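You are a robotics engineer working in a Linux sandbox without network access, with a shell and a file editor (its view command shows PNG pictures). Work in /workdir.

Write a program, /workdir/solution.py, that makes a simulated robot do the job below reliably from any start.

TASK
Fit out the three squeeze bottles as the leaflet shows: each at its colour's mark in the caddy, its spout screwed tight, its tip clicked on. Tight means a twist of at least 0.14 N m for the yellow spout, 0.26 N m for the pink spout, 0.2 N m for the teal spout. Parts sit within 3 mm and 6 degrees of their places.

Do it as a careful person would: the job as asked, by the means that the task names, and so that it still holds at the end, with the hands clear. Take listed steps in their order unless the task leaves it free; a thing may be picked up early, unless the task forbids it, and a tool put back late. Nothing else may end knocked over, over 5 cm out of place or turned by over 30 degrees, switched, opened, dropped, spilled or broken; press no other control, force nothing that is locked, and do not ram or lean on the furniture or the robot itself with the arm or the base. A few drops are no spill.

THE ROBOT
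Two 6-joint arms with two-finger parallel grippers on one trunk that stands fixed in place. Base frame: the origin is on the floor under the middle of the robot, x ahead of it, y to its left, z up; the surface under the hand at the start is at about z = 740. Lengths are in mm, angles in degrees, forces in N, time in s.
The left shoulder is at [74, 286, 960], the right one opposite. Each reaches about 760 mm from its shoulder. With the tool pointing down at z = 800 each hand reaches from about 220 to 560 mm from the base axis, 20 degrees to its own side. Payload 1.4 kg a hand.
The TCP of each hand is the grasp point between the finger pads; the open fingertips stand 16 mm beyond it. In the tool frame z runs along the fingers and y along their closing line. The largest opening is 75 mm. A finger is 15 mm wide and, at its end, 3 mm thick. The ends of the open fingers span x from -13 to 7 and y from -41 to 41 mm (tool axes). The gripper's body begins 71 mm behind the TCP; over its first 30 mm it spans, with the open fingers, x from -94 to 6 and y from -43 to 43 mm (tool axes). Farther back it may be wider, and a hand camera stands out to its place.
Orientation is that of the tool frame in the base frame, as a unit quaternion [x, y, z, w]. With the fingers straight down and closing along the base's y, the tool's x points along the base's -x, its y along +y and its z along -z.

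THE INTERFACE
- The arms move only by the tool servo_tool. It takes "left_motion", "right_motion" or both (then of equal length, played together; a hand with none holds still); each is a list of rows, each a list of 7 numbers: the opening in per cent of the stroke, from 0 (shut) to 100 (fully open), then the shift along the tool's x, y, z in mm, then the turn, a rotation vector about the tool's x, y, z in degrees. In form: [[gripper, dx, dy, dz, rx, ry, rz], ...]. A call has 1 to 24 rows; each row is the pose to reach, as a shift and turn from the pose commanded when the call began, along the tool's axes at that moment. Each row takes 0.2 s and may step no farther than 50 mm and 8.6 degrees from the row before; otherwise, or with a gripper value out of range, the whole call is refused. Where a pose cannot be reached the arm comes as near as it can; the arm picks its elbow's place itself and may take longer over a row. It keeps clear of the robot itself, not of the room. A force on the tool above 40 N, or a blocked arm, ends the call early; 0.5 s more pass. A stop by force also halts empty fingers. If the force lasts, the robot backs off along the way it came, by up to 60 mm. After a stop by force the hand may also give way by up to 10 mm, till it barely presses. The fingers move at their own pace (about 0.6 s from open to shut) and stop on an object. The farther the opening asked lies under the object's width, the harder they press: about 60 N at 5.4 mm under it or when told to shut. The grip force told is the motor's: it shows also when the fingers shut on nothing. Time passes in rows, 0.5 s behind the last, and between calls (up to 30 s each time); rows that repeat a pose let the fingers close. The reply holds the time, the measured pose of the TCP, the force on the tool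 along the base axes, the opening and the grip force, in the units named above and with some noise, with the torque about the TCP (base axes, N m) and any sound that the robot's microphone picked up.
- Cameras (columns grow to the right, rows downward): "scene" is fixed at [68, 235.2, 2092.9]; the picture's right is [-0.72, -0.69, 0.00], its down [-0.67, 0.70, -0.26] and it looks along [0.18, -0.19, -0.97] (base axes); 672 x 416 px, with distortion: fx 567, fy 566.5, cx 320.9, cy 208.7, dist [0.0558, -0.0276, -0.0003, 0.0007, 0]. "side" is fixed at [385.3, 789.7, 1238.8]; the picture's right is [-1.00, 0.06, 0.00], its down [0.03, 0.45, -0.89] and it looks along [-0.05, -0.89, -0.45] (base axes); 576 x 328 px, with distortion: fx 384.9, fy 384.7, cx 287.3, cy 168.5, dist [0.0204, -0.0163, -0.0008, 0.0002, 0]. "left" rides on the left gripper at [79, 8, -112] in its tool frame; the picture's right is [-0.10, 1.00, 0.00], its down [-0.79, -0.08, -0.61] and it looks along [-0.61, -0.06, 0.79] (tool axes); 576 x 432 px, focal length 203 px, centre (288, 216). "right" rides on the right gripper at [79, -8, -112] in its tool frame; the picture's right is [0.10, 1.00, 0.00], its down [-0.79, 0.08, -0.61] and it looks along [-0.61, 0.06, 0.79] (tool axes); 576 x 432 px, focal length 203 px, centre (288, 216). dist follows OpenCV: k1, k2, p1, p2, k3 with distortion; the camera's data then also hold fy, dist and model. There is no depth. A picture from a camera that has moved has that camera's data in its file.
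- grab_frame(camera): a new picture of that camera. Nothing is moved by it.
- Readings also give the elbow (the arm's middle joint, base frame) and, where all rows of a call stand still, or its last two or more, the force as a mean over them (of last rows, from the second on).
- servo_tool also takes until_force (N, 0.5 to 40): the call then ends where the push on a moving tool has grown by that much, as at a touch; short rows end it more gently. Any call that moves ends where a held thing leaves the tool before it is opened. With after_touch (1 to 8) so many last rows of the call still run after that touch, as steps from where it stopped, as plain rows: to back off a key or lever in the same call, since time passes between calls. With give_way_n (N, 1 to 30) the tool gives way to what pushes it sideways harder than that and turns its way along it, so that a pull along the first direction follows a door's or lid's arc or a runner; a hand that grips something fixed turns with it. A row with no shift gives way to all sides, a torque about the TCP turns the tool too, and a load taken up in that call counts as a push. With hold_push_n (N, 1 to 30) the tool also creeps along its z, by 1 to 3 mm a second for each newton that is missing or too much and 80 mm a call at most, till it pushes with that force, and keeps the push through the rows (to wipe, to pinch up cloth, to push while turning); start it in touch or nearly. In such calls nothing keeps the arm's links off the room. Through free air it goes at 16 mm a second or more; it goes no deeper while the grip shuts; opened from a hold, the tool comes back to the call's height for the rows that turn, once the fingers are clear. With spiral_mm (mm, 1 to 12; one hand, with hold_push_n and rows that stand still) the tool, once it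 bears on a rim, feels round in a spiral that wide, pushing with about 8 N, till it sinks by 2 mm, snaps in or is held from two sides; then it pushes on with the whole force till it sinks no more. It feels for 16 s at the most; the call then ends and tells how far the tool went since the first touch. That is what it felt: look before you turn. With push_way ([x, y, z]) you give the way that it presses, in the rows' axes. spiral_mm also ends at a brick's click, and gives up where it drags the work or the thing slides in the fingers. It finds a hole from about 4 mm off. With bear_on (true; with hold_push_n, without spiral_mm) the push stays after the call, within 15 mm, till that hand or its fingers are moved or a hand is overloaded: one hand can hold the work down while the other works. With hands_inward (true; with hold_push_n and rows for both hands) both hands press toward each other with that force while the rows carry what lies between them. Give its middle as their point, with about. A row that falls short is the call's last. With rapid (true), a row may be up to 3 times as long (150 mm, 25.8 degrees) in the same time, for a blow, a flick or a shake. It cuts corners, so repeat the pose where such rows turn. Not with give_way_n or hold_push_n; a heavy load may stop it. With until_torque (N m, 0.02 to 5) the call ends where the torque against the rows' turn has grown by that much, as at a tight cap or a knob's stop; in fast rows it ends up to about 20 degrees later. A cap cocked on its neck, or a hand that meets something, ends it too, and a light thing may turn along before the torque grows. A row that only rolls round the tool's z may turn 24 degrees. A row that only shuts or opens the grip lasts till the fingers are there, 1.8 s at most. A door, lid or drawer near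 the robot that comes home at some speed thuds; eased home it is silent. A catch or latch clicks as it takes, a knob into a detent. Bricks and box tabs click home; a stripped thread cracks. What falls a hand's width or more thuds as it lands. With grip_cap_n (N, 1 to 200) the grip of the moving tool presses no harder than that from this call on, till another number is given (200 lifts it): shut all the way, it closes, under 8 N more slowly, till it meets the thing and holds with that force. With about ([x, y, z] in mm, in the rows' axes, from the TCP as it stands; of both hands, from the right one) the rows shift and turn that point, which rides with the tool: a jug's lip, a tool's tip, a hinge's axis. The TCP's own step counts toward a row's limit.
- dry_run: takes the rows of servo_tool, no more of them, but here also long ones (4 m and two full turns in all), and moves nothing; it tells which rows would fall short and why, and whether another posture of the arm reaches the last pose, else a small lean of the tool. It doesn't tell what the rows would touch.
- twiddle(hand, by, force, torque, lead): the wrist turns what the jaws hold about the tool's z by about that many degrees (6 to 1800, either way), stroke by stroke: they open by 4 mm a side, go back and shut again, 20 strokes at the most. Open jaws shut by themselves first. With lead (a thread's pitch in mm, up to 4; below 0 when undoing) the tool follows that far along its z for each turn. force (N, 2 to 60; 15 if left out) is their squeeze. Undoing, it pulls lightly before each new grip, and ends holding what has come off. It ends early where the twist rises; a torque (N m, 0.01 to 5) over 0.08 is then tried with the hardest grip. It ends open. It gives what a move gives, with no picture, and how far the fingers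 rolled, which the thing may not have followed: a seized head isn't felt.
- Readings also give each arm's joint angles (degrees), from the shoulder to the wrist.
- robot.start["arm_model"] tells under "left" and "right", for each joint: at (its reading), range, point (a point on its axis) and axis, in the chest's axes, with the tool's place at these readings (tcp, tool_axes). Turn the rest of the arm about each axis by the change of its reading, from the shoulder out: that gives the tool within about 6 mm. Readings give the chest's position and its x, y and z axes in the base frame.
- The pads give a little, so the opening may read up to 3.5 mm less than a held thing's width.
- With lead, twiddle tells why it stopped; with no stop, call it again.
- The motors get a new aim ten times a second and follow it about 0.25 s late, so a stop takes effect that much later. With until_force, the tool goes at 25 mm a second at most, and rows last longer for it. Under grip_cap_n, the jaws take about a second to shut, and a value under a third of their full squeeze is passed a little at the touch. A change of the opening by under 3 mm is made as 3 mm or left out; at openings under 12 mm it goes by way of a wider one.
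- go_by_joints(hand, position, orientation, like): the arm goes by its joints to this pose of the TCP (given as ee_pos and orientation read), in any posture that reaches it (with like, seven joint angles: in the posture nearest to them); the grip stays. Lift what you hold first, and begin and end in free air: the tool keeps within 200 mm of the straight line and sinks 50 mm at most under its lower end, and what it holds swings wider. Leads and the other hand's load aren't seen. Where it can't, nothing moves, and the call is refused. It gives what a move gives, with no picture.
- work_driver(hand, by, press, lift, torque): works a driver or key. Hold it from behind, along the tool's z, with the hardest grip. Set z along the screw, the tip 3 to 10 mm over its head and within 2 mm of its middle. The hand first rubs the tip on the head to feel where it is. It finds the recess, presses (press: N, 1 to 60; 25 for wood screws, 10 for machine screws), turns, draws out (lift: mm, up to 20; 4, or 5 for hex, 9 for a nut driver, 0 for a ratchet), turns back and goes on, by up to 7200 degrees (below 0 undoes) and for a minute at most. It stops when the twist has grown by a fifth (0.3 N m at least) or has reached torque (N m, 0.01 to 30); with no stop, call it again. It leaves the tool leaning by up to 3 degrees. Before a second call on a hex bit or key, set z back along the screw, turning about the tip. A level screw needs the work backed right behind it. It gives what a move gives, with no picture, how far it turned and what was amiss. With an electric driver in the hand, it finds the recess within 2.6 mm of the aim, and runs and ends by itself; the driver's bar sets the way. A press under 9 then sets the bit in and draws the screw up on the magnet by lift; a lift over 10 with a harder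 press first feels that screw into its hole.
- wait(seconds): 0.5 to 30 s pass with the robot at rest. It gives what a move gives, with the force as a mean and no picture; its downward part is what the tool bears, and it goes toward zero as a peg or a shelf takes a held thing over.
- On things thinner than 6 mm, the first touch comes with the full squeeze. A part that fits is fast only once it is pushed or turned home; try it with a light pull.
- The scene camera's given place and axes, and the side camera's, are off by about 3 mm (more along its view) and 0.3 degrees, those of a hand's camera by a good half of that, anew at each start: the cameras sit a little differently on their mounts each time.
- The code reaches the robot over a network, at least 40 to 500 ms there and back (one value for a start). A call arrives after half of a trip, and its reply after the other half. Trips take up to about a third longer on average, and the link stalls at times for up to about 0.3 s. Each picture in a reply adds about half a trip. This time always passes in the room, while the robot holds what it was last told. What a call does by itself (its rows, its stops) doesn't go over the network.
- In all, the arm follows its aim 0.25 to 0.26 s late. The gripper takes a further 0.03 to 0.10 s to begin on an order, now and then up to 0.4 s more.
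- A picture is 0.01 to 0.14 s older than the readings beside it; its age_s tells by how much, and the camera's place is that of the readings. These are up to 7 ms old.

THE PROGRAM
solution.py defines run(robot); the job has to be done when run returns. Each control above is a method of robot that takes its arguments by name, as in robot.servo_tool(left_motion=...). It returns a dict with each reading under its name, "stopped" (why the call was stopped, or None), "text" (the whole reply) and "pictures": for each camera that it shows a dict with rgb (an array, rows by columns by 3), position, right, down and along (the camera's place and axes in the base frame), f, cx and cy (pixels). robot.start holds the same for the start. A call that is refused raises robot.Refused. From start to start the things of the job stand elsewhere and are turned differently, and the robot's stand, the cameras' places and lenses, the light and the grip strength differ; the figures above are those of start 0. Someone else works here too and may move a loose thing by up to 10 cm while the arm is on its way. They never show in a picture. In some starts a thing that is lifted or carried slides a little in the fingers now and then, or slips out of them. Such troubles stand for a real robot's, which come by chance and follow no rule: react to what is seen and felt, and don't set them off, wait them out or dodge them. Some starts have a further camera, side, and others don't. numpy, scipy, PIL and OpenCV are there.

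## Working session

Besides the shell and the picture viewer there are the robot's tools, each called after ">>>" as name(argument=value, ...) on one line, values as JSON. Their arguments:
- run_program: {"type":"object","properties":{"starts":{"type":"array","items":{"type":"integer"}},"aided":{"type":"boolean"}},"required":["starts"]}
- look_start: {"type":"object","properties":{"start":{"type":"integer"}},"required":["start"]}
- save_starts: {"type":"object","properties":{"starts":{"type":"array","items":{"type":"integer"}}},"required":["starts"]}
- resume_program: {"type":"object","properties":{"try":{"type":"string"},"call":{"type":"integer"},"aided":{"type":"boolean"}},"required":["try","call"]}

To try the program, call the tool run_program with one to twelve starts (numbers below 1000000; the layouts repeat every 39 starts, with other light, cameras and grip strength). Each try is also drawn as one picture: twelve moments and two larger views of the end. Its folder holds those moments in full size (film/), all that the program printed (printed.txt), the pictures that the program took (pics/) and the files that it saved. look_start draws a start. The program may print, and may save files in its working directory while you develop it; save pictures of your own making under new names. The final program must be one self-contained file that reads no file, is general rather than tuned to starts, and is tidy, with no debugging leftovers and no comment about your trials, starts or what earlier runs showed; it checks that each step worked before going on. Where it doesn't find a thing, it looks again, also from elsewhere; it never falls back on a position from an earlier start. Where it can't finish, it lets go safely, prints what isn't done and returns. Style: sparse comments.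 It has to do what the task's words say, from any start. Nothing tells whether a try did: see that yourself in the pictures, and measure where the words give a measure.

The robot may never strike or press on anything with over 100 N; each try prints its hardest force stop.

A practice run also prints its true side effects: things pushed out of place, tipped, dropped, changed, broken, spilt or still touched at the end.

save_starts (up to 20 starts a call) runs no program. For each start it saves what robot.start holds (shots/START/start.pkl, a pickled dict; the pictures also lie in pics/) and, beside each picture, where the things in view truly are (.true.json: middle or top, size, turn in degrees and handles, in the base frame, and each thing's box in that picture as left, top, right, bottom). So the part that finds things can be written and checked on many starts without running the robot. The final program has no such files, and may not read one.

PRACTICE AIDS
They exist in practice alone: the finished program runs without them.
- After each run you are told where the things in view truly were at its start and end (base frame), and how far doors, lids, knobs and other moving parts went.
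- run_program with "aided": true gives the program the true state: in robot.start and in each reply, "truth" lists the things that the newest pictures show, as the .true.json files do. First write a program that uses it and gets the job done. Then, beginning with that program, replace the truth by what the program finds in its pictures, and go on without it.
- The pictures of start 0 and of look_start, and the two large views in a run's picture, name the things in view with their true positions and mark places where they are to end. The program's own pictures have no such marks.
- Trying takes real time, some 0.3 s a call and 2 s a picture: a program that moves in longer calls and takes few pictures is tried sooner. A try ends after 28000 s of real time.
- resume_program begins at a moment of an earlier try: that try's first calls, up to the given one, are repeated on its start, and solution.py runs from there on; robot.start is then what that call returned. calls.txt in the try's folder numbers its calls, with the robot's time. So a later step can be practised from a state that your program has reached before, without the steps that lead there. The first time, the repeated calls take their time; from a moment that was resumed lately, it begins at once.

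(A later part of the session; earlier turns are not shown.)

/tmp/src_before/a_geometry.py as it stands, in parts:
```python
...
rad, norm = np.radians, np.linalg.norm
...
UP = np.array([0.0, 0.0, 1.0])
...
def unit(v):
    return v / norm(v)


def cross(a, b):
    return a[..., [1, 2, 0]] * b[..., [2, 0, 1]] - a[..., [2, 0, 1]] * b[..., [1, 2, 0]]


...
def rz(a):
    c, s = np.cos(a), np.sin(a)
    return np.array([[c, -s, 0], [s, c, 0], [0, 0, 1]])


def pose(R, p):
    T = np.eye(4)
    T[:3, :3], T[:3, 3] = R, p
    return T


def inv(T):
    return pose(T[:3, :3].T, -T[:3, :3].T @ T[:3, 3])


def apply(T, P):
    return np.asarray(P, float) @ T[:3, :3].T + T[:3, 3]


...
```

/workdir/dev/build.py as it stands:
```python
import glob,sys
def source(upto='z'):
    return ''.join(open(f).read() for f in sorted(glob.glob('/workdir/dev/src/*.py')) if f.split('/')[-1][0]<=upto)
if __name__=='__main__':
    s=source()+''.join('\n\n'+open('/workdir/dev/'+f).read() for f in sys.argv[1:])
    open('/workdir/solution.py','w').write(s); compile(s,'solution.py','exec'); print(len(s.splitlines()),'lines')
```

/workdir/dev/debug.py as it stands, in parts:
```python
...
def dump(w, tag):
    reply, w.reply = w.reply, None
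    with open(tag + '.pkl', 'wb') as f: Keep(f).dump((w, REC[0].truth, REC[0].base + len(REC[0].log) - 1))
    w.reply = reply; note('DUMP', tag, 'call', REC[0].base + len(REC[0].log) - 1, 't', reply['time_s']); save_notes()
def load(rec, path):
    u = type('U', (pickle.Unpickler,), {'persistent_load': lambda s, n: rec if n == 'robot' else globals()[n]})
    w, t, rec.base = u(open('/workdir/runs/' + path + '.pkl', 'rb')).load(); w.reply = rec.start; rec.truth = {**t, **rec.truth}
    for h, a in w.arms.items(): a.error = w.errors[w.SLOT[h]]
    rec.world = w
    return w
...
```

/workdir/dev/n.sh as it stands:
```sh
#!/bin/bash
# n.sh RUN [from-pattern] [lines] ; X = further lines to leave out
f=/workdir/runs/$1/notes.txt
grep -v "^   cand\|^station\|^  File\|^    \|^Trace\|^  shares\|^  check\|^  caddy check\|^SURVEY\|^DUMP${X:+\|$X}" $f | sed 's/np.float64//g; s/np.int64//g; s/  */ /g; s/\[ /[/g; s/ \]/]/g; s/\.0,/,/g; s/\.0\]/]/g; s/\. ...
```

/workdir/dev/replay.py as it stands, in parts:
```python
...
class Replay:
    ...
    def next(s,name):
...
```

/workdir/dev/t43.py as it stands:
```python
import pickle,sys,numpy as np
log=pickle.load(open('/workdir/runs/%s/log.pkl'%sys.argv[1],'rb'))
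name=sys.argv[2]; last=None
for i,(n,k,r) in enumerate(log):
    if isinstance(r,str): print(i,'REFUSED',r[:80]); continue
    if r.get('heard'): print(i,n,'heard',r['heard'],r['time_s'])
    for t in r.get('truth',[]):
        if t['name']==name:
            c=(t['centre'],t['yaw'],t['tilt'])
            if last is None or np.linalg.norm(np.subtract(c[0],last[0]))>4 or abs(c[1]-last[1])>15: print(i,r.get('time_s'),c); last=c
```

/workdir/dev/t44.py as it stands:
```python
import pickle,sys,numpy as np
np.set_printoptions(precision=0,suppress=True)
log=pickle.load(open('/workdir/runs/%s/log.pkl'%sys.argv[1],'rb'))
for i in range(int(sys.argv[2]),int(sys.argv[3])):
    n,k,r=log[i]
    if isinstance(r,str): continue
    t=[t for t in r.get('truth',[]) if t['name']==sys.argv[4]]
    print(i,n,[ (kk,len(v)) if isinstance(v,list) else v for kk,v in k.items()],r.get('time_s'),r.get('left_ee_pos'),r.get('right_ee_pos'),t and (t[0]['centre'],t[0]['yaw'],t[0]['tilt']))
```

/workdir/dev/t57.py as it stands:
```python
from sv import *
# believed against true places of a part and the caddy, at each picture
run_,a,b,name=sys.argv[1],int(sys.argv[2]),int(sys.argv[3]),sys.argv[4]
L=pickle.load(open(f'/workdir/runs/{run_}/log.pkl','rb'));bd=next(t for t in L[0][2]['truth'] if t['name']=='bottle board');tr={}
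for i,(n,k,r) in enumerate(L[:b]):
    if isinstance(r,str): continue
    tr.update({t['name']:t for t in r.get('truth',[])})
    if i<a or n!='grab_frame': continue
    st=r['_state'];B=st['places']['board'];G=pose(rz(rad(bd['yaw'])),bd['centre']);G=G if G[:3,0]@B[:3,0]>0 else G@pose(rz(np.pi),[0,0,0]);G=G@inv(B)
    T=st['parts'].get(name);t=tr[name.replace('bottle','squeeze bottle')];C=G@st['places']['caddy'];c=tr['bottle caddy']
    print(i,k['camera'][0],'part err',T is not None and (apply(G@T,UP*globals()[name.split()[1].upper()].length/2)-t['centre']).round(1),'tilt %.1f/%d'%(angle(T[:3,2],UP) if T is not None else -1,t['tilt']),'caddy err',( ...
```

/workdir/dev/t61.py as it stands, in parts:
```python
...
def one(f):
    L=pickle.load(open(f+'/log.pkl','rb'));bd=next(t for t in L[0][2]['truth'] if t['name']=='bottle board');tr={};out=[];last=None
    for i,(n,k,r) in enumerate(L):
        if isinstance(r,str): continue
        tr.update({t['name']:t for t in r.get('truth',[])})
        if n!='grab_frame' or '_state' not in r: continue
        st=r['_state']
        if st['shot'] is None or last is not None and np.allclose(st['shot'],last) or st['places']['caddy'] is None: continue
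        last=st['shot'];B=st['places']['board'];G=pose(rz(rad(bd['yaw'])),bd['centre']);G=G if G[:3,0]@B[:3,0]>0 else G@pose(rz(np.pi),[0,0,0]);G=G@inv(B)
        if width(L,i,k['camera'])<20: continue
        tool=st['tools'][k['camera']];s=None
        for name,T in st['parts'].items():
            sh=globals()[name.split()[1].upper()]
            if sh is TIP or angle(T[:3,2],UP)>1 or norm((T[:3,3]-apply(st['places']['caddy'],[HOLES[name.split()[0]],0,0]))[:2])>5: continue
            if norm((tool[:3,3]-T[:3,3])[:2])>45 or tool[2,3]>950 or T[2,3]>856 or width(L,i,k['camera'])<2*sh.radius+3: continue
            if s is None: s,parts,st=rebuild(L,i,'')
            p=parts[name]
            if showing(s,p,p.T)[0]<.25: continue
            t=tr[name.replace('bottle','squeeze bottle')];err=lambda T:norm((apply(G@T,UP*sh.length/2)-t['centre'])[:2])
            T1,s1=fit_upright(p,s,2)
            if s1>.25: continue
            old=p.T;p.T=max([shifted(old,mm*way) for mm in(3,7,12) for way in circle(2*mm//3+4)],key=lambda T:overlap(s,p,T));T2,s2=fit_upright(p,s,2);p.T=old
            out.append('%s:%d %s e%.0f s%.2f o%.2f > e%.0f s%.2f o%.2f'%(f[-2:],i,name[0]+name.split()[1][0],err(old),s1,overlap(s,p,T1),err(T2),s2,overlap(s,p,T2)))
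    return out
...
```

View /workdir/runs/029_start67/film.png

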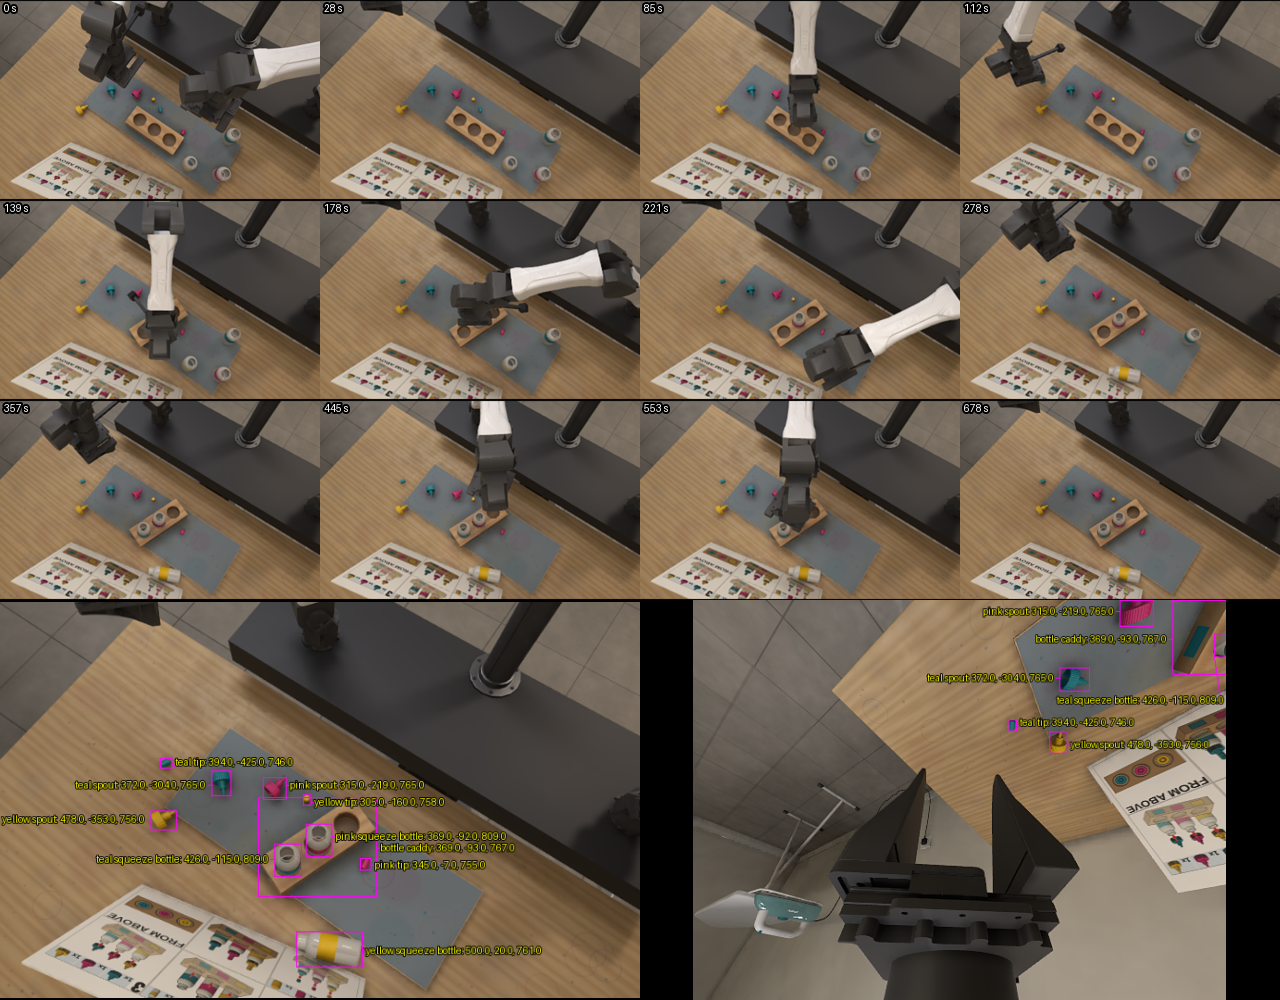

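```bash
cd /workdir/dev; grep -n "teal tip" ../runs/029_start66/notes.txt | grep -v "cand\|SURVEY" | cut -c1-200 | head -40; python t43.py 029_start66 "teal tip" | grep -v heard | tail; python t43.py 029_start66 "yellow tip" | grep -v heard | head -8; grep SURVEY ../runs/029_start66/notes.txt | sed 's/.*teal tip/teal tip/' | cut -c1-100
```

```text
80:  check teal tip 0.98
86:loose teal tip 0.68 0.94 0.92 [ 1.3  1.2 -0.3] 2.97
87:end teal tip 0 0.26501513 0.26501513 90.02 snap86.png
88:MOVE teal tip via left 90 [ 0.  0. 11.] [279  87 766] l0 > [294 103 766] l0 cost 5.59 call 76 true [280.0, 86.0, 755.0] y70 t90
89:loose teal tip 0.48 0.94 0.96 [-0.3 -1.3 -0. ] 0.83
90:loose teal tip 0.38 0.95 0.93 [0.1 0.1 0. ] 1.59
91:gripped teal tip 0.70 11.90 22.9
92:held teal tip 0.58 0.58 [-1.   0.  -0.7] [-0.  0.  0.]
93:end teal tip 0 -0.47546577 0.027282238 89.54 snap92.png
94:held teal tip 0.59 0.59 [ 0.1 -0.   0. ] [ 0. -0. -0.]
95:down teal tip 1.67 750.31 90.35
96:loose teal tip 0.66 0.94 0.88 [ 0.5 -0.6 -7.7] 2.71
97:MOVE teal tip via left -90 [-2.5  0.  12.5] [292 102 760] l0 > [395 300 768] l0 cost 5.96 call 98 true [301.0, 108.0, 755.0] y-34 t88
98:loose teal tip 0.20 0.52 0.35 [-1.1 -3.2  1.5] 1.47
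100:loose teal tip 0.60 0.94 0.84 [ 1.6  2.7 -7.6] 0.70
101:SHIFTED teal tip
450:TROUBLE no way to take the teal tip call 857 work
460:  check teal tip 0.44
462:TROUBLE no way to take the teal tip call 881 work
472:  check teal tip 0.48
474:MOVE teal tip via left -90 [ 0.  0. 11.] [302 113 754] l0 > [309 118 766] l0 cost 7.50 call 905 true [301.0, 108.0, 755.0] y-34 t88
475:loose teal tip 0.39 0.95 0.95 [-5.7 -4.8 11.1] 3.08
476:loose teal tip 0.44 0.94 0.92 [ 0.4  0.4 -0.2] 0.28
477:loose teal tip 0.46 0.95 0.88 [ 0.6 -0.4 -0.2] 1.96
478:gripped teal tip 1.29 12.00 29.6
479:held teal tip 1.02 1.02 [ 0.3 -0.1  0.2] [-0.   0.1 -0. ]
480:end teal tip 18.90 -0.18243265 0.118498564 90.62 snap479.png
481:held teal tip 1.03 1.03 [ 0.1 -0.1  0.1] [-0.   0.1 -0. ]
482:down teal tip 0.97 748.79 91.44
483:loose teal tip 0.52 0.94 0.95 [-1.8  0.1 -1.7] 0.61
484:MOVE teal tip via left -90 [ 2.5  0.  12.5] [309 122 766] l0 > [310 120 768] l0 cost 7.73 call 929 true [312.0, 119.0, 755.0] y-30 t88
485:loose teal tip 0.52 0.94 0.94 [0.3 0.3 0.2] 0.49
486:loose teal tip 0.40 0.95 0.91 [-0.1 -0.4  1.1] 0.34
487:gripped teal tip 1.03 11.90 23.4
488:held teal tip 0.99 0.99 [-0.  0.  0.] [-0.  0. -0.]
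489:end teal tip 18.90 -0.15563011 0.19631362 90.49 snap488.png
490:held teal tip 0.99 0.99 [-0. -0. -0.] [ 0. -0.  0.]
491:down teal tip 0.78 749.76 90.43
492:loose teal tip 0.32 0.94 0.93 [-1.2 -1.2 -0.3] 0.63
493:MOVE teal tip last right -64 [ 2.5  0.  12.5] [306 114 767] l25 > [320  -8 896] l-63 cost 3.73 call 950 true [313.0, 117.0, 755.0] y-32 t88
923 2057.2 ([311.0, 121.0, 757.0], -30.0, 88)
939 2086.9 ([317.0, 116.0, 782.0], -32.0, 88)
941 2089.5 ([312.0, 116.0, 778.0], -32.0, 85)
943 2092.7 ([313.0, 117.0, 757.0], -31.0, 88)
964 2138.8 ([314.0, 118.0, 782.0], -30.0, 88)
966 2145.5 ([297.0, 19.0, 935.0], -140.0, 33)
967 2149.0 ([313.0, -3.0, 906.0], -164.0, 4)
975 2168.6 ([318.0, -4.0, 909.0], -164.0, 3)
987 2190.9 ([316.0, -4.0, 891.0], -165.0, 5)
1044 2291.1 ([318.0, -2.0, 888.0], -166.0, 0)
0 0.0 ([305.0, -7.0, 758.0], -91.0, 0)
39 104.8 ([306.0, -9.0, 782.0], -90.0, 0)
41 109.1 ([238.0, -59.0, 772.0], -121.0, 0)
43 112.3 ([239.0, -61.0, 752.0], -121.0, 2)
47 119.0 ([228.0, -49.0, 746.0], -143.0, 88)
774 1725.0 ([231.0, -46.0, 747.0], 38.0, 90)
775 1727.3 ([232.0, -46.0, 775.0], 38.0, 90)
777 1731.3 ([238.0, -179.0, 768.0], 1.0, 89)
teal tip: 0.69 [-1.2  0.2 -0. ] t90/90 | caddy [-0.9 -0.7 -0.5] yaw -0.0 t0/0
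teal tip: 0.69 [-1.1  0.  -0.1] t90/90 | caddy [-0.7 -0.7 -0.5] yaw 0.0 t0/0
teal tip: 0.69 [  5.7   4.  -12.6] t90/88 | caddy [-0.2  0.1 -0.5] yaw -0.8 t0/0
teal tip: 0.69 [  6.    4.5 -12.3] t90/88 | caddy [-0.5 -0.1 -0.5] yaw -0.8 t0/0
teal tip: 0.69 [-1.  -1.8 -1.1] t0/0 | caddy [-0.7 -1.1 -0.5] yaw -0.8 t0/0
```

```bash
cd /workdir/dev; ./n.sh 029_start62 "MOVE tspout last" 45; python t43.py 029_start62 "teal spout" | tail -22
```

```text
MOVE tspout last right -64 [0 0 8.5] [555 -128 762] l54 > [355 10 866] l-63 cost 3.91 call 300 true [555, -127, 751] y16 t118
loose tspout 0.44 0.71 0.81 [4.3 10.1 -0.2] 1.15
loose tspout 0.45 0.71 0.82 [-0.3 0.5 0.1] 0.66
loose tspout 0.38 0.60 0.78 [0.3 2.9 0.7] 0.66
gripped tspout 0.05 30.30 60.3
held tspout 0.81 0.81 [0.2 -0 0.1] [0 -0.5 0.1]
lookouts 6.40 ((1.8311347517730496), 240) ((1.7335766423357666), 300) [225, 240, 255, 270, 285, 300, 315, 330, 345] [374 71 931] l52 [314 73 890] l34
held tspout 0.94 0.94 [0.5 0.4 0.3] [-0.1 -0.7 -0.2]
 under 0.64 [0.6 0.3 0.1]
 under 0.48 [0.5 -0.3 0.8]
 under 0.40 [0.6 -0.6 0.4]
 over 0.17 [0.1 1.3 -2] 0.99 tilt 17.37 [-1.8 4.4 118.3] true [350, 21, 909] y136 t15 true [355, 20, 809] y-98 t0 call 326
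 off 6.50 0.76 0.60
 hooked -2.86 [-3.1 1.4] true [351, 21, 893] y136 t15 true [355, 20, 809] y-98 t0
 swept -2.22 [1.3 -2.6] true [355, 17, 893] y136 t15 true [355, 20, 809] y-98 t0
 dipped -0.37 [0.7 -0.3]
held tspout 0.96 0.96 [0.2 0.2 0.1] [-0 -0.2 -0]
 under 0.45 [0.3 -1.2 -0.5]
 under 0.40 [-0.2 -0.4 0.7]
 over 0.27 [1.4 -0 2.5] 0.55 tilt 1.30 [1.8 0.6 98.8] true [360, 13, 884] y136 t2 true [354, 20, 809] y-98 t0 call 335
put tspout slant 16 left 2.29 [1.8 0.6] true [360, 13, 884] y136 t2 true [354, 20, 809] y-98 t0
fitted tbottle 0.31 0.86 [-0.1 0.6 0]
fitted tspout 0.12 0.03 [5.7 -4.4 -0]
left tspout 0.03 true [499, -235, 765] y134 t23
stroke left 8 13.47 110.00
fitted pbottle 0.35 0.83 [0.2 -0.7 0]
fitted pspout 0.57 0.97 [0.7 -1.5 -0]
fitted pbottle 0.44 0.89 [-0.5 -0.3 0]
fitted pspout 0.43 0.97 [0.2 0.4 -0]
spun 110.00 30.60 [3.5 0.1 -0.3]
spun 220.00 30.60 [0.9 -0.2 2.5]
spun 330.00 30.60 [0.2 -4.6 3.2]
spun 440.00 30.30 [3.1 1.3 -1.3]
spun 550.00 30.30 [1.8 0.8 -1.3]
fitted pbottle 0.64 0.88 [0.1 0.1 0]
fitted pspout 0.77 0.96 [-0.3 -1.4 -0]
spun on true [412, 43, 870] y104 t0 true [412, 43, 809] y116 t0
PAIR p0.00 4.30 right 295 -62 8 73.15 60.00
fitted pbottle 0.45 0.92 [-0.3 -0.2 0]
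fitted pspout 0.64 0.97 [-0.4 3.2 0]
fitted pbottle 0.36 0.91 [0.5 -0.1 0]
fitted pspout 0.62 0.98 [0.2 -0.2 -0]
fitted pspout 0.45 0.94 [0.3 0.1 -0]
fitted pspout 0.54 0.96 [0.2 0.4 0]
 twist 0.37 0.42 -0.37 15
 twist 0.44 0.48 -0.44 13
579 1176.9 ([356.0, 18.0, 905.0], 51.0, 15)
580 1182.6 ([412.0, -270.0, 778.0], 99.0, 27)
581 1184.1 ([407.0, -270.0, 768.0], 98.0, 28)
587 1192.7 ([396.0, -267.0, 761.0], 100.0, 0)
625 1264.4 ([398.0, -268.0, 786.0], 100.0, 0)
627 1270.4 ([351.0, 20.0, 891.0], 147.0, 0)
628 1272.3 ([346.0, 27.0, 896.0], 146.0, 17)
636 1295.7 ([350.0, 30.0, 892.0], 146.0, 16)
638 1298.9 ([350.0, 31.0, 885.0], 146.0, 16)
641 1303.7 ([355.0, 27.0, 885.0], 145.0, 16)
643 1307.9 ([358.0, 23.0, 875.0], 147.0, 3)
647 1312.2 ([355.0, 19.0, 875.0], 147.0, 0)
662 1345.2 ([353.0, 21.0, 874.0], 37.0, 1)
668 1360.7 ([353.0, 20.0, 873.0], -74.0, 1)
674 1375.7 ([353.0, 21.0, 872.0], 176.0, 1)
679 1389.8 ([353.0, 20.0, 871.0], 65.0, 1)
685 1405.3 ([353.0, 21.0, 870.0], -45.0, 2)
708 1451.9 ([357.0, 20.0, 871.0], -58.0, 1)
892 1809.7 ([353.0, 19.0, 870.0], -68.0, 1)
912 servo_tool heard snap 1845.3
928 servo_tool heard snap 1869.0
945 servo_tool heard snap 1894.5
```

```bash
cd /workdir/dev; cat hv.py lv3.py; python t57.py 029_start62 298 340 "teal spout"; python t44.py 029_start62 305 340 "teal spout" | cut -c1-190
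```

```text
"""held views: hv.py RUN:call:name ... (first picture at or before call)"""
from sv import *
ims=[];LL={}
for a in sys.argv[1:]:
    run,i,name=a.split(':');i=int(i);run=run if '_' in run else f'026_start{run}'
    L=LL.setdefault(run,None) or pickle.load(open(f'/workdir/runs/{run}/log.pkl','rb'));LL[run]=L
    while L[i][0]!='grab_frame': i-=1
    name={'y':'yellow','p':'pink','t':'teal'}[name[0]]+' '+{'t':'tip','s':'spout','b':'bottle'}[name[1]]
    s,parts,st=rebuild(L,i,name);p=parts[name]
    T0=L[i-1][2]['_state']['parts'][name]
    im=np.hstack([tile(s,[],p.middle,24,240),tile(s,[(p,p.T)],p.middle,24,240)])
    cv2.putText(im,f'{a} t{p.tilt:.0f} was {angle(T0[:3,2],UP):.0f}',(3,14),0,.5,(0,255,0));ims.append(im)
while len(ims)%3: ims.append(0*ims[0])
cv2.imwrite('/workdir/v1.png',np.vstack([np.hstack(ims[i:i+3]) for i in range(0,len(ims),3)]))
"""loose views at a trouble: lv3.py RUN:call:name"""
from sv import *
def failed_shot(a):
    run,i,name=a.split(':');i=int(i);L=pickle.load(open(f'/workdir/runs/{run}/log.pkl','rb'))
    while L[i][0]!='grab_frame': i-=1
    name={'y':'yellow','p':'pink','t':'teal'}[name[0]]+' '+{'t':'tip','s':'spout','b':'bottle'}[name[1]]
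    st=L[i][2]['_state']
    if name not in st['parts']: st['parts'][name]=L[i-1][2]['_state']['parts'][name]
    s,parts,st=rebuild(L,i,name);return s,parts,parts[name],st,L,i
if __name__=='__main__':
    ims=[]
    for a in sys.argv[1:]:
        s,parts,p,st,L,i=failed_shot(a);h=int(np.clip(p.shape.span*1.7*203/norm(s.eye-p.middle),20,80))
        im=np.hstack([tile(s,[],p.middle,h,220),tile(s,[(p,p.T)],p.middle,h,220)])
        cv2.putText(im,f'{a} f{s.faintest:.1f}',(3,14),0,.5,(0,255,0));ims.append(im)
    while len(ims)%3: ims.append(0*ims[0])
    cv2.imwrite('/workdir/v1.png',np.vstack([np.hstack(ims[i:i+3]) for i in range(0,len(ims),3)]))
299 r part err [ 1.9 -2.1  0.1] tilt 117.7/118 caddy err [-0.1 -1.  -0.5] yaw -0.7 tilt 0.0
304 r part err [ 5.9  8.3 -0.2] tilt 118.1/118 caddy err [-0.2 -1.  -0.5] yaw -0.7 tilt 0.0
306 r part err [ 5.8  8.7 -0.2] tilt 118.2/118 caddy err [-0.2 -1.  -0.5] yaw -0.7 tilt 0.0
308 r part err [ 6.2 11.7  0.4] tilt 118.8/118 caddy err [-0.2 -1.  -0.5] yaw -0.7 tilt 0.0
316 r part err [ 8.7  9.4 -0.7] tilt 119.8/118 caddy err [-0.2 -1.  -0.5] yaw -0.7 tilt 0.0
320 r part err [ -2.5   4.6 -12. ] tilt 16.3/15 caddy err [-0.2 -0.9 -0.5] yaw -0.7 tilt 0.0
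322 l part err [ -3.    4.7 -12.1] tilt 16.4/15 caddy err [-0.1 -0.8 -0.5] yaw -0.7 tilt 0.0
325 l part err [ -2.8   4.9 -12.1] tilt 16.4/15 caddy err [-0.1 -0.7 -0.5] yaw -0.7 tilt 0.0
333 r part err [ -6.    7.2 -10.2] tilt 0.8/2 caddy err [ 0.2 -0.2 -0.5] yaw -0.5 tilt 0.0
334 l part err [ -6.1   6.6 -10. ] tilt 0.0/2 caddy err [ 0.2 -0.  -0.5] yaw -0.6 tilt 0.0
337 r part err [-145.3  255.   109. ] tilt 0.0/23 caddy err [ 0.1 -0.2 -0.5] yaw -0.5 tilt 0.0
305 servo_tool [('right_motion', 5)] 612.4 [259.9, 467.9, 1040.9] [534.9, -141.9, 789.5] ([555.0, -127.0, 751.0], 16.0, 118)
306 grab_frame ['right'] None None None ([555.0, -127.0, 751.0], 16.0, 118)
307 servo_tool [('right_motion', 8)] 615.1 [259.7, 467.9, 1040.8] [550.9, -118.0, 769.0] ([555.0, -127.0, 751.0], 16.0, 118)
308 grab_frame ['right'] None None None ([555.0, -127.0, 751.0], 16.0, 118)
309 servo_tool [('right_motion', 4)] 617.1 [259.6, 467.8, 1040.7] [550.7, -114.0, 772.3] ([555.0, -127.0, 751.0], 16.0, 118)
310 servo_tool [('right_motion', 4)] 618.6 [259.6, 467.8, 1040.6] [551.9, -114.8, 772.6] ([555.0, -127.0, 751.0], 16.0, 118)
311 servo_tool [('right_motion', 7)] 620.8 [259.5, 467.8, 1040.5] [559.3, -106.4, 763.8] ([555.0, -127.0, 751.0], 16.0, 118)
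312 servo_tool [('right_motion', 4)] 622.3 [259.4, 467.7, 1040.5] [560.1, -106.6, 765.0] ([555.0, -127.0, 751.0], 16.0, 118)
313 servo_tool [('right_motion', 4)] 623.8 [259.3, 467.7, 1040.5] [560.0, -105.1, 764.5] ([555.0, -127.0, 751.0], 16.0, 118)
314 servo_tool [('right_motion', 2), 60] 625.2 [259.2, 467.7, 1040.5] [560.9, -105.3, 765.3] ([554.0, -127.0, 752.0], 17.0, 118)
315 servo_tool [('right_motion', 7)] 627.3 [259.1, 467.6, 1040.4] [562.2, -105.4, 789.8] ([556.0, -126.0, 775.0], 17.0, 118)
316 grab_frame ['right'] None None None ([555.0, -126.0, 775.0], 17.0, 118)
317 servo_tool [('right_motion', 24)] 633.5 [258.6, 467.7, 1040.2] [364.3, 14.0, 950.6] ([362.0, 5.0, 968.0], 138.0, 27)
318 servo_tool [('right_motion', 11)] 636.5 [258.5, 467.6, 1040.2] [350.1, 19.8, 886.5] ([359.0, 14.0, 907.0], 136.0, 1)
319 servo_tool [('right_motion', 6)] 638.4 [258.4, 467.6, 1040.2] [349.8, 24.2, 890.8] ([351.0, 21.0, 909.0], 136.0, 15)
320 grab_frame ['right'] None None None ([351.0, 21.0, 909.0], 136.0, 15)
321 servo_tool [('left_motion', 23)] 645.4 [315.4, 70.4, 891.8] [349.3, 24.2, 890.7] ([351.0, 21.0, 909.0], 136.0, 15)
322 grab_frame ['left'] None None None ([351.0, 21.0, 909.0], 136.0, 15)
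323 servo_tool [('left_motion', 24)] 651.6 [379.2, 71.3, 971.5] [348.7, 24.3, 890.7] ([350.0, 21.0, 909.0], 136.0, 15)
324 servo_tool [('left_motion', 6)] 653.5 [378.2, 71.0, 930.2] [348.5, 24.3, 890.7] ([350.0, 21.0, 909.0], 136.0, 15)
325 grab_frame ['left'] None None None ([350.0, 21.0, 909.0], 136.0, 15)
326 servo_tool [('right_motion', 5)] 655.7 [378.2, 71.1, 930.0] [351.0, 24.1, 882.3] ([351.0, 22.0, 902.0], 136.0, 15)
327 servo_tool [('right_motion', 3)] 657.0 [378.2, 71.2, 929.8] [350.3, 23.5, 881.2] ([351.0, 21.0, 900.0], 136.0, 15)
328 servo_tool [('right_motion', 3)] 658.3 [378.1, 71.3, 929.7] [351.3, 23.0, 879.7] ([352.0, 21.0, 898.0], 136.0, 16)
329 servo_tool [('right_motion', 4)] 659.8 [377.8, 71.1, 929.4] [349.7, 22.1, 873.6] ([351.0, 21.0, 893.0], 136.0, 15)
330 servo_tool [('right_motion', 5)] 661.5 [377.7, 71.2, 929.2] [354.1, 18.1, 874.1] ([355.0, 17.0, 893.0], 136.0, 15)
331 servo_tool [('right_motion', 4)] 663.1 [377.6, 71.3, 929.1] [353.1, 19.0, 871.4] ([355.0, 17.0, 891.0], 136.0, 15)
332 servo_tool [('right_motion', 8)] 665.4 [377.6, 71.4, 928.9] [352.7, 17.8, 863.0] ([360.0, 13.0, 884.0], 136.0, 2)
333 grab_frame ['right'] None None None ([360.0, 13.0, 884.0], 136.0, 2)
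334 grab_frame ['left'] None None None ([360.0, 13.0, 884.0], 136.0, 2)
335 servo_tool [('right_motion', 2)] 667.6 [377.9, 71.8, 928.6] [353.1, 17.8, 863.5] ([502.0, -234.0, 769.0], 136.0, 3)
336 servo_tool [('right_motion', 10)] 670.3 [377.8, 71.9, 928.4] [376.0, -19.9, 882.4] ([499.0, -235.0, 765.0], 134.0, 23)
337 grab_frame ['right'] None None None ([499.0, -235.0, 765.0], 134.0, 23)
338 servo_tool [('right_motion', 22)] 676.1 [377.4, 71.9, 928.2] [258.4, -468.2, 1042.1] ([499.0, -235.0, 765.0], 134.0, 23)
339 servo_tool [('left_motion', 24)] 681.7 [379.8, 68.2, 930.5] [257.6, -468.7, 1041.8] ([499.0, -235.0, 765.0], 134.0, 23)
```

```bash
cd /workdir/dev; python hv.py 029_start62:299:ts 029_start62:304:ts 029_start62:308:ts 029_start62:316:ts 029_start62:320:ts 029_start62:322:ts 029_start62:325:ts 029_start62:333:ts 029_start62:334:ts
```

```text
(no output)
```

View /workdir/v1.png

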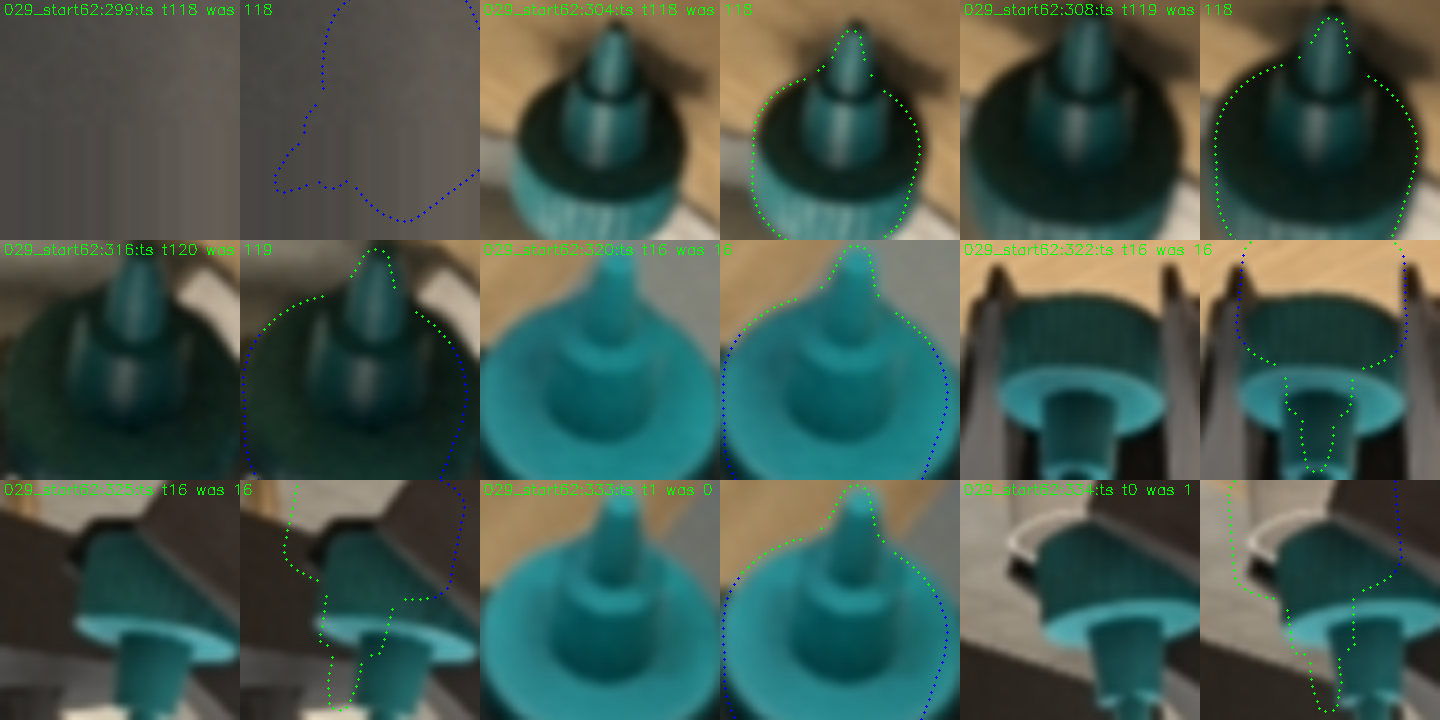

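```bash
cd /workdir/dev; X="^held\|^  under\|^fitted" ./n.sh 029_start55 "MOVE tspout last" 62 | cut -c1-150
```

```text
MOVE tspout last left -64 [0 0 8.5] [264 -6 762] l53 > [387 16 866] l-63 cost 4.11 call 274 true [261, -2, 752] y150 t118
loose tspout 0.43 0.64 0.77 [0.5 -12.2 0.1] 0.08
loose tspout 0.47 0.66 0.74 [-0.4 0.7 -0.2] 0.36
loose tspout 0.53 0.48 0.66 [0.6 0.1 1.2] 0.69
gripped tspout 0.58 30.00 54.3
lookouts 6.51 ((1.7651515151515151), 60) ((1.90640625), 120) [15, 30, 45, 60, 75, 90, 105, 120, 135] [344 -47 889] l34 [401 -46 931] l52
 over 0.21 [1.4 0.5 3.5] 1.30 tilt 16.27 [-1.2 -4 121.2] true [376, 4, 904] y34 t15 true [380, 11, 809] y12 t0 call 296
 off 7.45 0.80 0.61
 hooked -1.79 [-3.3 -3.8] true [375, 6, 888] y34 t14 true [380, 11, 809] y12 t0
 swept -1.56 [0.8 1.1] true [377, 9, 888] y35 t14 true [380, 11, 809] y12 t0
 dipped 3.44 [0.4 0]
 over 0.57 [2.5 1.7 4.1] 2.80 tilt 3.29 [3.2 1.3 105.6] true [383, 14, 883] y35 t2 true [380, 11, 809] y12 t0 call 306
put tspout slant -16 left 9.08 [3.2 1.3] true [383, 14, 883] y35 t2 true [380, 11, 809] y12 t0
pulled [-2.8 -2.6] true [380, 11, 809] y12 t0 true [381, 15, 888] y35 t2
 over 0.56 [1.6 -0.3 0.5] 1.26 tilt 3.83 [1.2 1.7 111.5] true [381, 15, 889] y35 t2 true [380, 11, 809] y12 t0 call 314
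 off 5.32 18.87 0.39
 over 0.42 [1.4 0.6 1.6] 2.27 tilt 19.80 [-3.1 -0.8 112.1] true [373, 4, 888] y36 t22 true [380, 11, 810] y12 t0 call 321
 off 3.83 4.06 0.71
 hooked -0.84 [-3.3 -2.3] true [375, 4, 882] y36 t17 true [380, 11, 809] y12 t0
 swept -0.34 [0.5 2.2] true [378, 7, 883] y37 t17 true [381, 12, 810] y12 t1
 dipped 4.54 [1.4 -0.4]
 over 0.61 [1.1 -0.6 -1.3] 2.57 tilt 1.61 [2.5 -0.4 101.2] true [383, 10, 878] y37 t2 true [382, 10, 810] y17 t1 call 330
put tspout slant -16 left 4.71 [2.5 -0.4] true [383, 10, 878] y37 t2 true [382, 10, 810] y17 t1
pulled [-3.9 -4.3] true [380, 10, 809] y17 t0 true [381, 11, 887] y37 t3
 over 0.51 [1.4 0.1 0.2] 2.12 tilt 0.72 [1.3 0.2 111.5] true [382, 11, 889] y37 t2 true [380, 10, 809] y17 t0 call 338
 off 3.88 15.69 0.15
 over 0.50 [1.5 0.4 0.7] 1.67 tilt 16.50 [-1 -2.9 113.3] true [375, 3, 889] y37 t18 true [380, 10, 809] y17 t0 call 345
 off 1.99 1.19 0.55
 hooked -1.62 [-2.4 -2.1] true [375, 3, 881] y36 t19 true [380, 10, 809] y17 t0
 swept 0.59 [3.4 3.6] true [379, 8, 881] y37 t19 true [382, 12, 810] y17 t2
 dipped 4.82 [0.7 -0]
 over 0.61 [0.9 -0.8 -1.1] 2.66 tilt 1.21 [2.6 -0.5 101.4] true [383, 10, 878] y37 t2 true [382, 10, 810] y19 t1 call 353
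put tspout slant -16 left 4.91 [2.6 -0.5] true [383, 10, 878] y37 t2 true [382, 10, 810] y19 t1
pulled [-4.3 -4.3] true [380, 10, 809] y19 t0 true [382, 11, 887] y37 t2
 over 0.52 [1.1 -0.1 -0.2] 1.48 tilt 0.86 [1.5 -0.4 111] true [382, 10, 888] y37 t2 true [380, 10, 809] y19 t0 call 361
 off 4.87 16.74 0.22
 over 0.44 [1 -0.5 1.2] 2.00 tilt 16.33 [-3.3 -2.8 114.4] true [373, 3, 890] y37 t18 true [380, 10, 809] y19 t0 call 367
 off 1.70 0.42 0.55
 hooked -1.10 [-2.7 -2.3] true [372, 3, 882] y36 t18 true [380, 10, 810] y19 t1
 swept 1.81 [3.2 3.6] true [376, 8, 883] y37 t18 true [382, 13, 810] y19 t3
 dipped 4.99 [2.5 -0.3]
 over 0.57 [0.8 -0.7 -1.3] 2.57 tilt 1.58 [2 -0.4 101.5] true [383, 10, 878] y37 t2 true [381, 10, 810] y21 t1 call 376
put tspout slant -16 left 5.03 [2 -0.4] true [383, 10, 878] y37 t2 true [381, 10, 810] y21 t1
pulled [-3.9 -4.1] true [380, 10, 809] y20 t0 true [381, 11, 887] y37 t2
 over 0.50 [1.3 -0.3 -0.4] 1.91 tilt 1.04 [1.4 -0.4 110.8] true [381, 10, 888] y37 t2 true [380, 10, 809] y20 t0 call 384
 off 3.74 16.43 0.47
 over 0.47 [0.4 1 1.1] 0.28 tilt 18.47 [-2.7 -0.2 113.4] true [374, 4, 889] y36 t19 true [380, 10, 809] y21 t0 call 391
 off 2.78 2.91 0.68
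 hooked -2.68 [-3.5 -2.8] true [375, 4, 881] y36 t17 true [380, 10, 809] y21 t0
 swept -0.62 [0.6 1.4] true [378, 7, 881] y37 t17 true [381, 11, 810] y21 t1
 dipped 4.85 [1.6 1.4]
 over 0.57 [0.7 -1.2 -1.3] 2.55 tilt 2.27 [2 0 101.5] true [383, 12, 878] y37 t0 true [381, 10, 810] y21 t1 call 401
put tspout slant -16 left 5.04 [2 0] true [383, 12, 878] y37 t0 true [381, 10, 810] y21 t1
pulled [-5 -5.2] true [380, 10, 809] y21 t0 true [383, 12, 892] y37 t0
 over 0.52 [1.4 0.2 -0.2] 1.69 tilt 2.27 [2.9 0.4 115.1] true [383, 12, 893] y37 t0 true [380, 10, 809] y21 t0 call 409
 off 5.63 17.07 0.71
 over 0.49 [0.5 0.5 0.6] 0.81 tilt 15.90 [-2.5 -3.5 114.7] true [374, 1, 891] y37 t17 true [380, 10, 809] y21 t0 call 415
 off 2.30 1.95 0.27
 hooked -3.25 [-3 -1.9] true [374, 2, 881] y36 t17 true [380, 10, 809] y21 t0
 swept -0.75 [2.6 4.1] true [378, 6, 881] y37 t17 true [381, 10, 810] y21 t1
 dipped 4.11 [0.5 1.6]
 over 0.62 [1.4 -0.4 -0.5] 2.46 tilt 2.27 [2 -0.6 101.6] true [382, 10, 878] y37 t1 true [381, 10, 810] y22 t1 call 424
put tspout slant -16 left 5.12 [2 -0.6] true [382, 10, 878] y37 t1 true [381, 10, 810] y22 t1
```

```bash
cd /workdir/dev; X="^held\|^  under\|^fitted" ./n.sh 029_start68 "MOVE tspout last" 44 | cut -c1-150; grep -B3 -A3 "NO WAY" ../runs/029_start56/notes.txt | grep -v "check\|SURVEY" | cut -c1-150; grep "pink tip" ../runs/029_start56/notes.txt | grep "MOVE" | cut -c1-170
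```

```text
MOVE tspout last left -64 [0 0 8.5] [268 -170 762] l53 > [475 60 866] l-64 cost 4.17 call 367 true [261, -168, 752] y103 t118
loose tspout 0.31 0.46 0.68 [1.8 -0 -0.4] 0.31
loose tspout 0.32 0.54 0.73 [0.2 -3.6 0.1] 0.66
loose tspout 0.34 0.44 0.65 [0.6 -7.1 0.7] 1.27
gripped tspout 0.44 29.90 56.9
lookouts 6.86 ((2.019203539823009), 60) ((2.1948484848484853), 120) [0, 15, 30, 45, 60, 75, 90, 105, 120, 345] [438 6 929] l52 [581 12 919] l62
 over 0.15 [1 -1 -1.4] 1.07 tilt 22.58 [-3 -7.1 116.5] true [459, 40, 905] y76 t16 true [469, 50, 809] y-5 t0 call 390
 off 6.45 5.77 0.51
 hooked -0.11 [-1 -3.1] true [464, 46, 895] y76 t10 true [469, 50, 809] y-5 t0
 swept 0.55 [2.3 2.7] true [467, 50, 895] y77 t10 true [469, 50, 809] y-5 t0
 dipped -0.26 [-0.1 1.1]
 over 0.23 [-0.1 4.6 4.6] 1.66 tilt 5.96 [-0 1.2 103.4] true [469, 56, 883] y76 t6 true [469, 50, 809] y-5 t0 call 398
put tspout slant -16 left 6.87 [-0 1.2] true [469, 56, 883] y76 t6 true [469, 50, 809] y-5 t0
pulled [-3.9 -3.9] true [469, 50, 809] y-5 t0 true [469, 56, 892] y76 t6
 over 0.40 [-1 0.3 3.4] 2.07 tilt 7.38 [0.8 1.3 116.1] true [469, 56, 893] y76 t6 true [469, 50, 809] y-5 t0 call 405
 off 4.77 22.02 0.76
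 over 0.43 [-1.5 -0.5 2.4] 1.69 tilt 15.19 [-2.1 -1.2 110.5] true [465, 44, 886] y77 t17 true [469, 50, 809] y-4 t0 call 411
 off 4.32 0.66 0.26
 hooked -2.20 [-1.9 -2.1] true [465, 43, 882] y77 t15 true [469, 50, 809] y-4 t0
 swept 1.16 [2.9 4.7] true [468, 48, 882] y78 t15 true [470, 51, 810] y-5 t2
 dipped 5.31 [1.7 0.4]
 over 0.50 [-1.6 -0.7 -0.3] 2.34 tilt 1.39 [2.2 -0.5 101.6] true [472, 51, 878] y76 t1 true [470, 50, 810] y-3 t2 call 419
put tspout slant -16 left 5.09 [2.2 -0.5] true [472, 51, 878] y76 t1 true [470, 50, 810] y-3 t2
pulled [-2.4 -4.1] true [469, 50, 809] y-3 t0 true [472, 51, 888] y76 t1
 over 0.43 [-0.8 -0 -0] 1.78 tilt 1.00 [3.2 0.4 112.1] true [472, 51, 889] y76 t1 true [469, 50, 810] y-3 t0 call 426
 off 4.16 16.35 0.78
 over 0.47 [-1.3 -0.2 1.5] 1.54 tilt 16.48 [-0.2 -1.9 112.1] true [466, 43, 888] y77 t18 true [469, 50, 809] y-3 t0 call 433
 off 2.49 0.76 0.21
 hooked -3.92 [-2.3 -2.4] true [466, 42, 880] y77 t17 true [469, 50, 809] y-3 t0
 swept -0.87 [2.1 3.9] true [468, 46, 881] y77 t16 true [470, 52, 810] y-2 t3
 dipped 5.50 [1.2 0.2]
 over 0.50 [-1.8 -0.7 -1] 2.28 tilt 1.08 [2.7 -0.7 101.8] true [473, 50, 878] y77 t1 true [470, 50, 810] y-1 t2 call 441
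put tspout slant -16 left 5.27 [2.7 -0.7] true [473, 50, 878] y77 t1 true [470, 50, 810] y-1 t2
pulled [-2.8 -4.5] true [469, 49, 810] y-1 t1 true [473, 50, 889] y77 t1
 over 0.48 [-1.8 1.1 0.2] 0.83 tilt 0.45 [3.8 0.5 112.4] true [474, 50, 890] y77 t0 true [469, 49, 810] y-1 t1 call 448
 off 6.26 16.24 0.68
 over 0.40 [-0.8 -0.6 1.9] 1.67 tilt 15.93 [-1.8 -4.2 114.1] true [464, 41, 890] y77 t16 true [469, 50, 809] y-1 t0 call 453
 off 1.43 0.11 0.71
 hooked -1.55 [-2.1 -2.1] true [462, 42, 882] y77 t17 true [468, 50, 810] y-1 t0
 swept 1.20 [2.3 4.5] true [465, 47, 882] y77 t17 true [470, 52, 810] y-1 t3
 dipped 4.70 [2.8 0.8]
 over 0.57 [-0.7 -0.9 0] 2.54 tilt 2.20 [1.7 -0.9 101.7] true [471, 50, 878] y76 t0 true [470, 49, 810] y3 t1 call 461
put tspout slant -16 left 5.24 [1.7 -0.9] true [471, 50, 878] y76 t0 true [470, 49, 810] y3 t1
pulled [-2.6 -4.3] true [469, 49, 809] y3 t0 true [471, 50, 889] y76 t0
 over 0.50 [-1.6 0.2 -0.6] 1.22 tilt 1.32 [2.5 -0.4 113] true [472, 50, 890] y77 t0 true [469, 49, 810] y3 t0 call 468
fitted yellow bottle 0.33 0.60 [-0.3  0.2 -0. ]
fitted yellow spout 0.62 0.95 [ 1.  -1.9 -0. ]
left yellow tip 0.90 true [444.0, 106.0, 890.0] y-92 t0
NO WAY [ 40.7  19.5   7.1 -54.4 -15.6 -25.4] [ 63.5  41.9  -0.2 -42.    1.8  30.6]
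TROUBLE no free way for the right arm call 612 view
--
NO WAY [-40.1  -0.4  -0.5  -9.9  -0.    0.1] [ 63.7  42.   -0.  -42.    1.9  30.5]
TROUBLE no free way for the right arm call 636 view
--
loose teal tip 0.53 0.93 0.84 [ 1.3 -0.8 -0.1] 0.02
end teal tip 18.90 -0.3163355 0.15816775 0.00 snap388.png
MOVE teal tip last left 0 [0. 0. 8.] [251  41 760] l0 > [330  76 901] l0 cost 1.39 call 665 true [245.0, 43.0, 749.0] y-165 t0
NO WAY [40.5 -0.8  0.2 -9.9 -0.3 -0.4] [-56.4  31.8  19.  -48.3  -1.  -30.8]
TROUBLE no free way for the left arm call 664 close_in
--
MOVE teal tip last right 8 [0. 0. 8.] [250  41 760] l8 > [330  75 901] l8 cost 2.02 call 689 true [245.0, 43.0, 749.0] y-165 t0
NO WAY [-39.9  -0.4  -0.7  -9.5  -0.1   0.1] [ 62.9  37.6   7.4 -51.9   6.1  34.8]
TROUBLE no free way for the right arm call 689 close_in
MOVE pink tip via left -90 [ 0.  0. 11.] [269 133 766] l0 > [368 449 757] l0 cost 5.55 call 30 true [263.0, 138.0, 755.0] y-65 t90
MOVE pink tip last left -64 [ 2.5  0.  12.5] [366 446 758] l25 > [396 100 896] l-63 cost 3.78 call 527 true [358.0, 451.0, 746.0] y-56 t88
```

```bash
cd /workdir/dev; cat replay.py | head -30; cat > t60.py <<'E'
from sv import *
import glob
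rows=[]
for d in sorted(glob.glob('/workdir/runs/02[789]_*')):
    L=pickle.load(open(d+'/log.pkl','rb'));bd=next(t for t in L[0][2]['truth'] if t['name']=='bottle board');tr={};prev=None
    for i,(n,k,r) in enumerate(L):
        if isinstance(r,str) or '_state' not in r: continue
        tr.update({t['name']:t for t in r.get('truth',[])})
        st=r['_state']
        if n=='grab_frame' and prev and st['shot'] is not None and st['places']['board'] is not None:
            B=st['places']['board'];G=pose(rz(rad(bd['yaw'])),bd['centre']);G=G if G[:3,0]@B[:3,0]>0 else G@pose(rz(np.pi),[0,0,0]);G=G@inv(B)
            for name,T in st['parts'].items():
                T0=prev['parts'].get(name);sh=globals()[name.split()[1].upper()]
                if T0 is None or np.abs(T-T0).max()<1e-6: continue
                t=tr[name.replace('bottle','squeeze bottle')];m=lambda T:apply(G@T,UP*sh.length/2)
                eye=apply(G,st['shot'][:3,3]);s=unit(t['centre']-eye)
                if apply(T,sh.cloud)[:,2].min()>751 or norm(m(T)-eye)>260 or norm(m(T)-t['centre'])>25 or t['centre'][2]>803: continue
                h=unit(s*[1,1,0]);rows.append((d[-11:],i,name,np.degrees(np.arcsin(-s[2])),(m(T0)-t['centre'])@h,(m(T)-t['centre'])@h,norm(cross(m(T)-t['centre'],h)[2:])))
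        prev=st
pickle.dump(rows,open('out/loose_rows.pkl','wb'))
for kind in ('bottle','spout','tip'):
    for lo,hi in ((-10,10),(10,16),(16,24),(24,32),(32,45),(45,60),(60,90)):
        R=np.array([r[3:] for r in rows if kind in r[2] and lo<=r[3]<hi])
        if len(R): print(kind,lo,hi,len(R),'before rms %.1f after mean %.1f rms %.1f max %.1f side %.1f'%(np.sqrt((R[:,1]**2).mean()),R[:,2].mean(),np.sqrt((R[:,2]**2).mean()),np.abs(R[:,2]).max(),np.sqrt((R[:,3]**2).mean())))
E
python t60.py
```

```text
import build,pickle,sys,time;exec(build.source());exec(open('/workdir/dev/debug.py').read())
class Done(BaseException): pass
class Replay:
    class Refused(Exception): pass
    def __init__(s,run):
        s.L=pickle.load(open(f'/workdir/runs/{run}/log.pkl','rb'));s.i=0;s.truth={};s.start=s.next('start')
    def next(s,name):
        if s.i>=len(s.L): raise Done
        n,k,r=s.L[s.i];s.i+=1
        if n!=name: print('diverged at',s.i,n,name);raise Done
        if isinstance(r,str): raise s.Refused(r)
        r=dict(r)
        for t in r.get('truth',[]): s.truth[t['name']]=t
        if 'pictures' in r: r['pictures']={c:dict(p,rgb=cv2.imdecode(p['rgb'],1)) for c,p in r['pictures'].items()}
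        return r
    def __getattr__(s,name): return lambda **k:s.next(name)
def rd(r,h): return pose(Rotation.from_quat(r[h+'_orientation']).as_matrix(),r[h+'_ee_pos'])
def row(x): return pose(rot(rad(x[4:7])),x[1:4])
bottle -10 10 5 before rms 6.8 after mean -3.1 rms 3.9 max 6.0 side 3.1
bottle 10 16 13 before rms 1.9 after mean -1.5 rms 3.8 max 7.5 side 1.6
bottle 16 24 14 before rms 1.5 after mean -0.3 rms 1.5 max 3.0 side 0.8
bottle 24 32 11 before rms 1.3 after mean -0.1 rms 1.2 max 3.0 side 0.9
bottle 32 45 52 before rms 1.0 after mean -0.0 rms 1.2 max 3.6 side 0.9
bottle 45 60 97 before rms 31.4 after mean -0.1 rms 1.2 max 3.9 side 0.7
bottle 60 90 136 before rms 6.9 after mean -0.6 rms 1.1 max 3.8 side 0.7
spout -10 10 34 before rms 5.9 after mean 3.3 rms 5.0 max 13.2 side 1.4
spout 10 16 75 before rms 5.2 after mean 3.8 rms 4.5 max 10.5 side 1.4
spout 16 24 27 before rms 5.7 after mean 2.2 rms 2.6 max 4.8 side 1.5
spout 24 32 18 before rms 5.5 after mean 1.1 rms 4.4 max 14.1 side 1.2
spout 32 45 121 before rms 3.6 after mean 0.0 rms 1.3 max 11.1 side 0.8
spout 45 60 60 before rms 1.3 after mean 0.3 rms 1.0 max 2.4 side 0.9
spout 60 90 144 before rms 2.0 after mean 0.1 rms 0.9 max 2.8 side 1.0
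tip -10 10 3 before rms 5.5 after mean 6.9 rms 6.9 max 7.3 side 1.0
tip 10 16 4 before rms 2.8 after mean 1.5 rms 1.8 max 3.0 side 0.9
tip 16 24 4 before rms 4.8 after mean 6.3 rms 7.4 max 10.8 side 0.9
tip 24 32 74 before rms 1.5 after mean 1.1 rms 1.6 max 3.8 side 1.1
tip 32 45 279 before rms 1.6 after mean 1.1 rms 1.6 max 5.9 side 0.8
tip 45 60 176 before rms 1.7 after mean 0.5 rms 1.3 max 5.8 side 0.8
tip 60 90 222 before rms 2.1 after mean 0.4 rms 1.2 max 7.2 side 0.8
```

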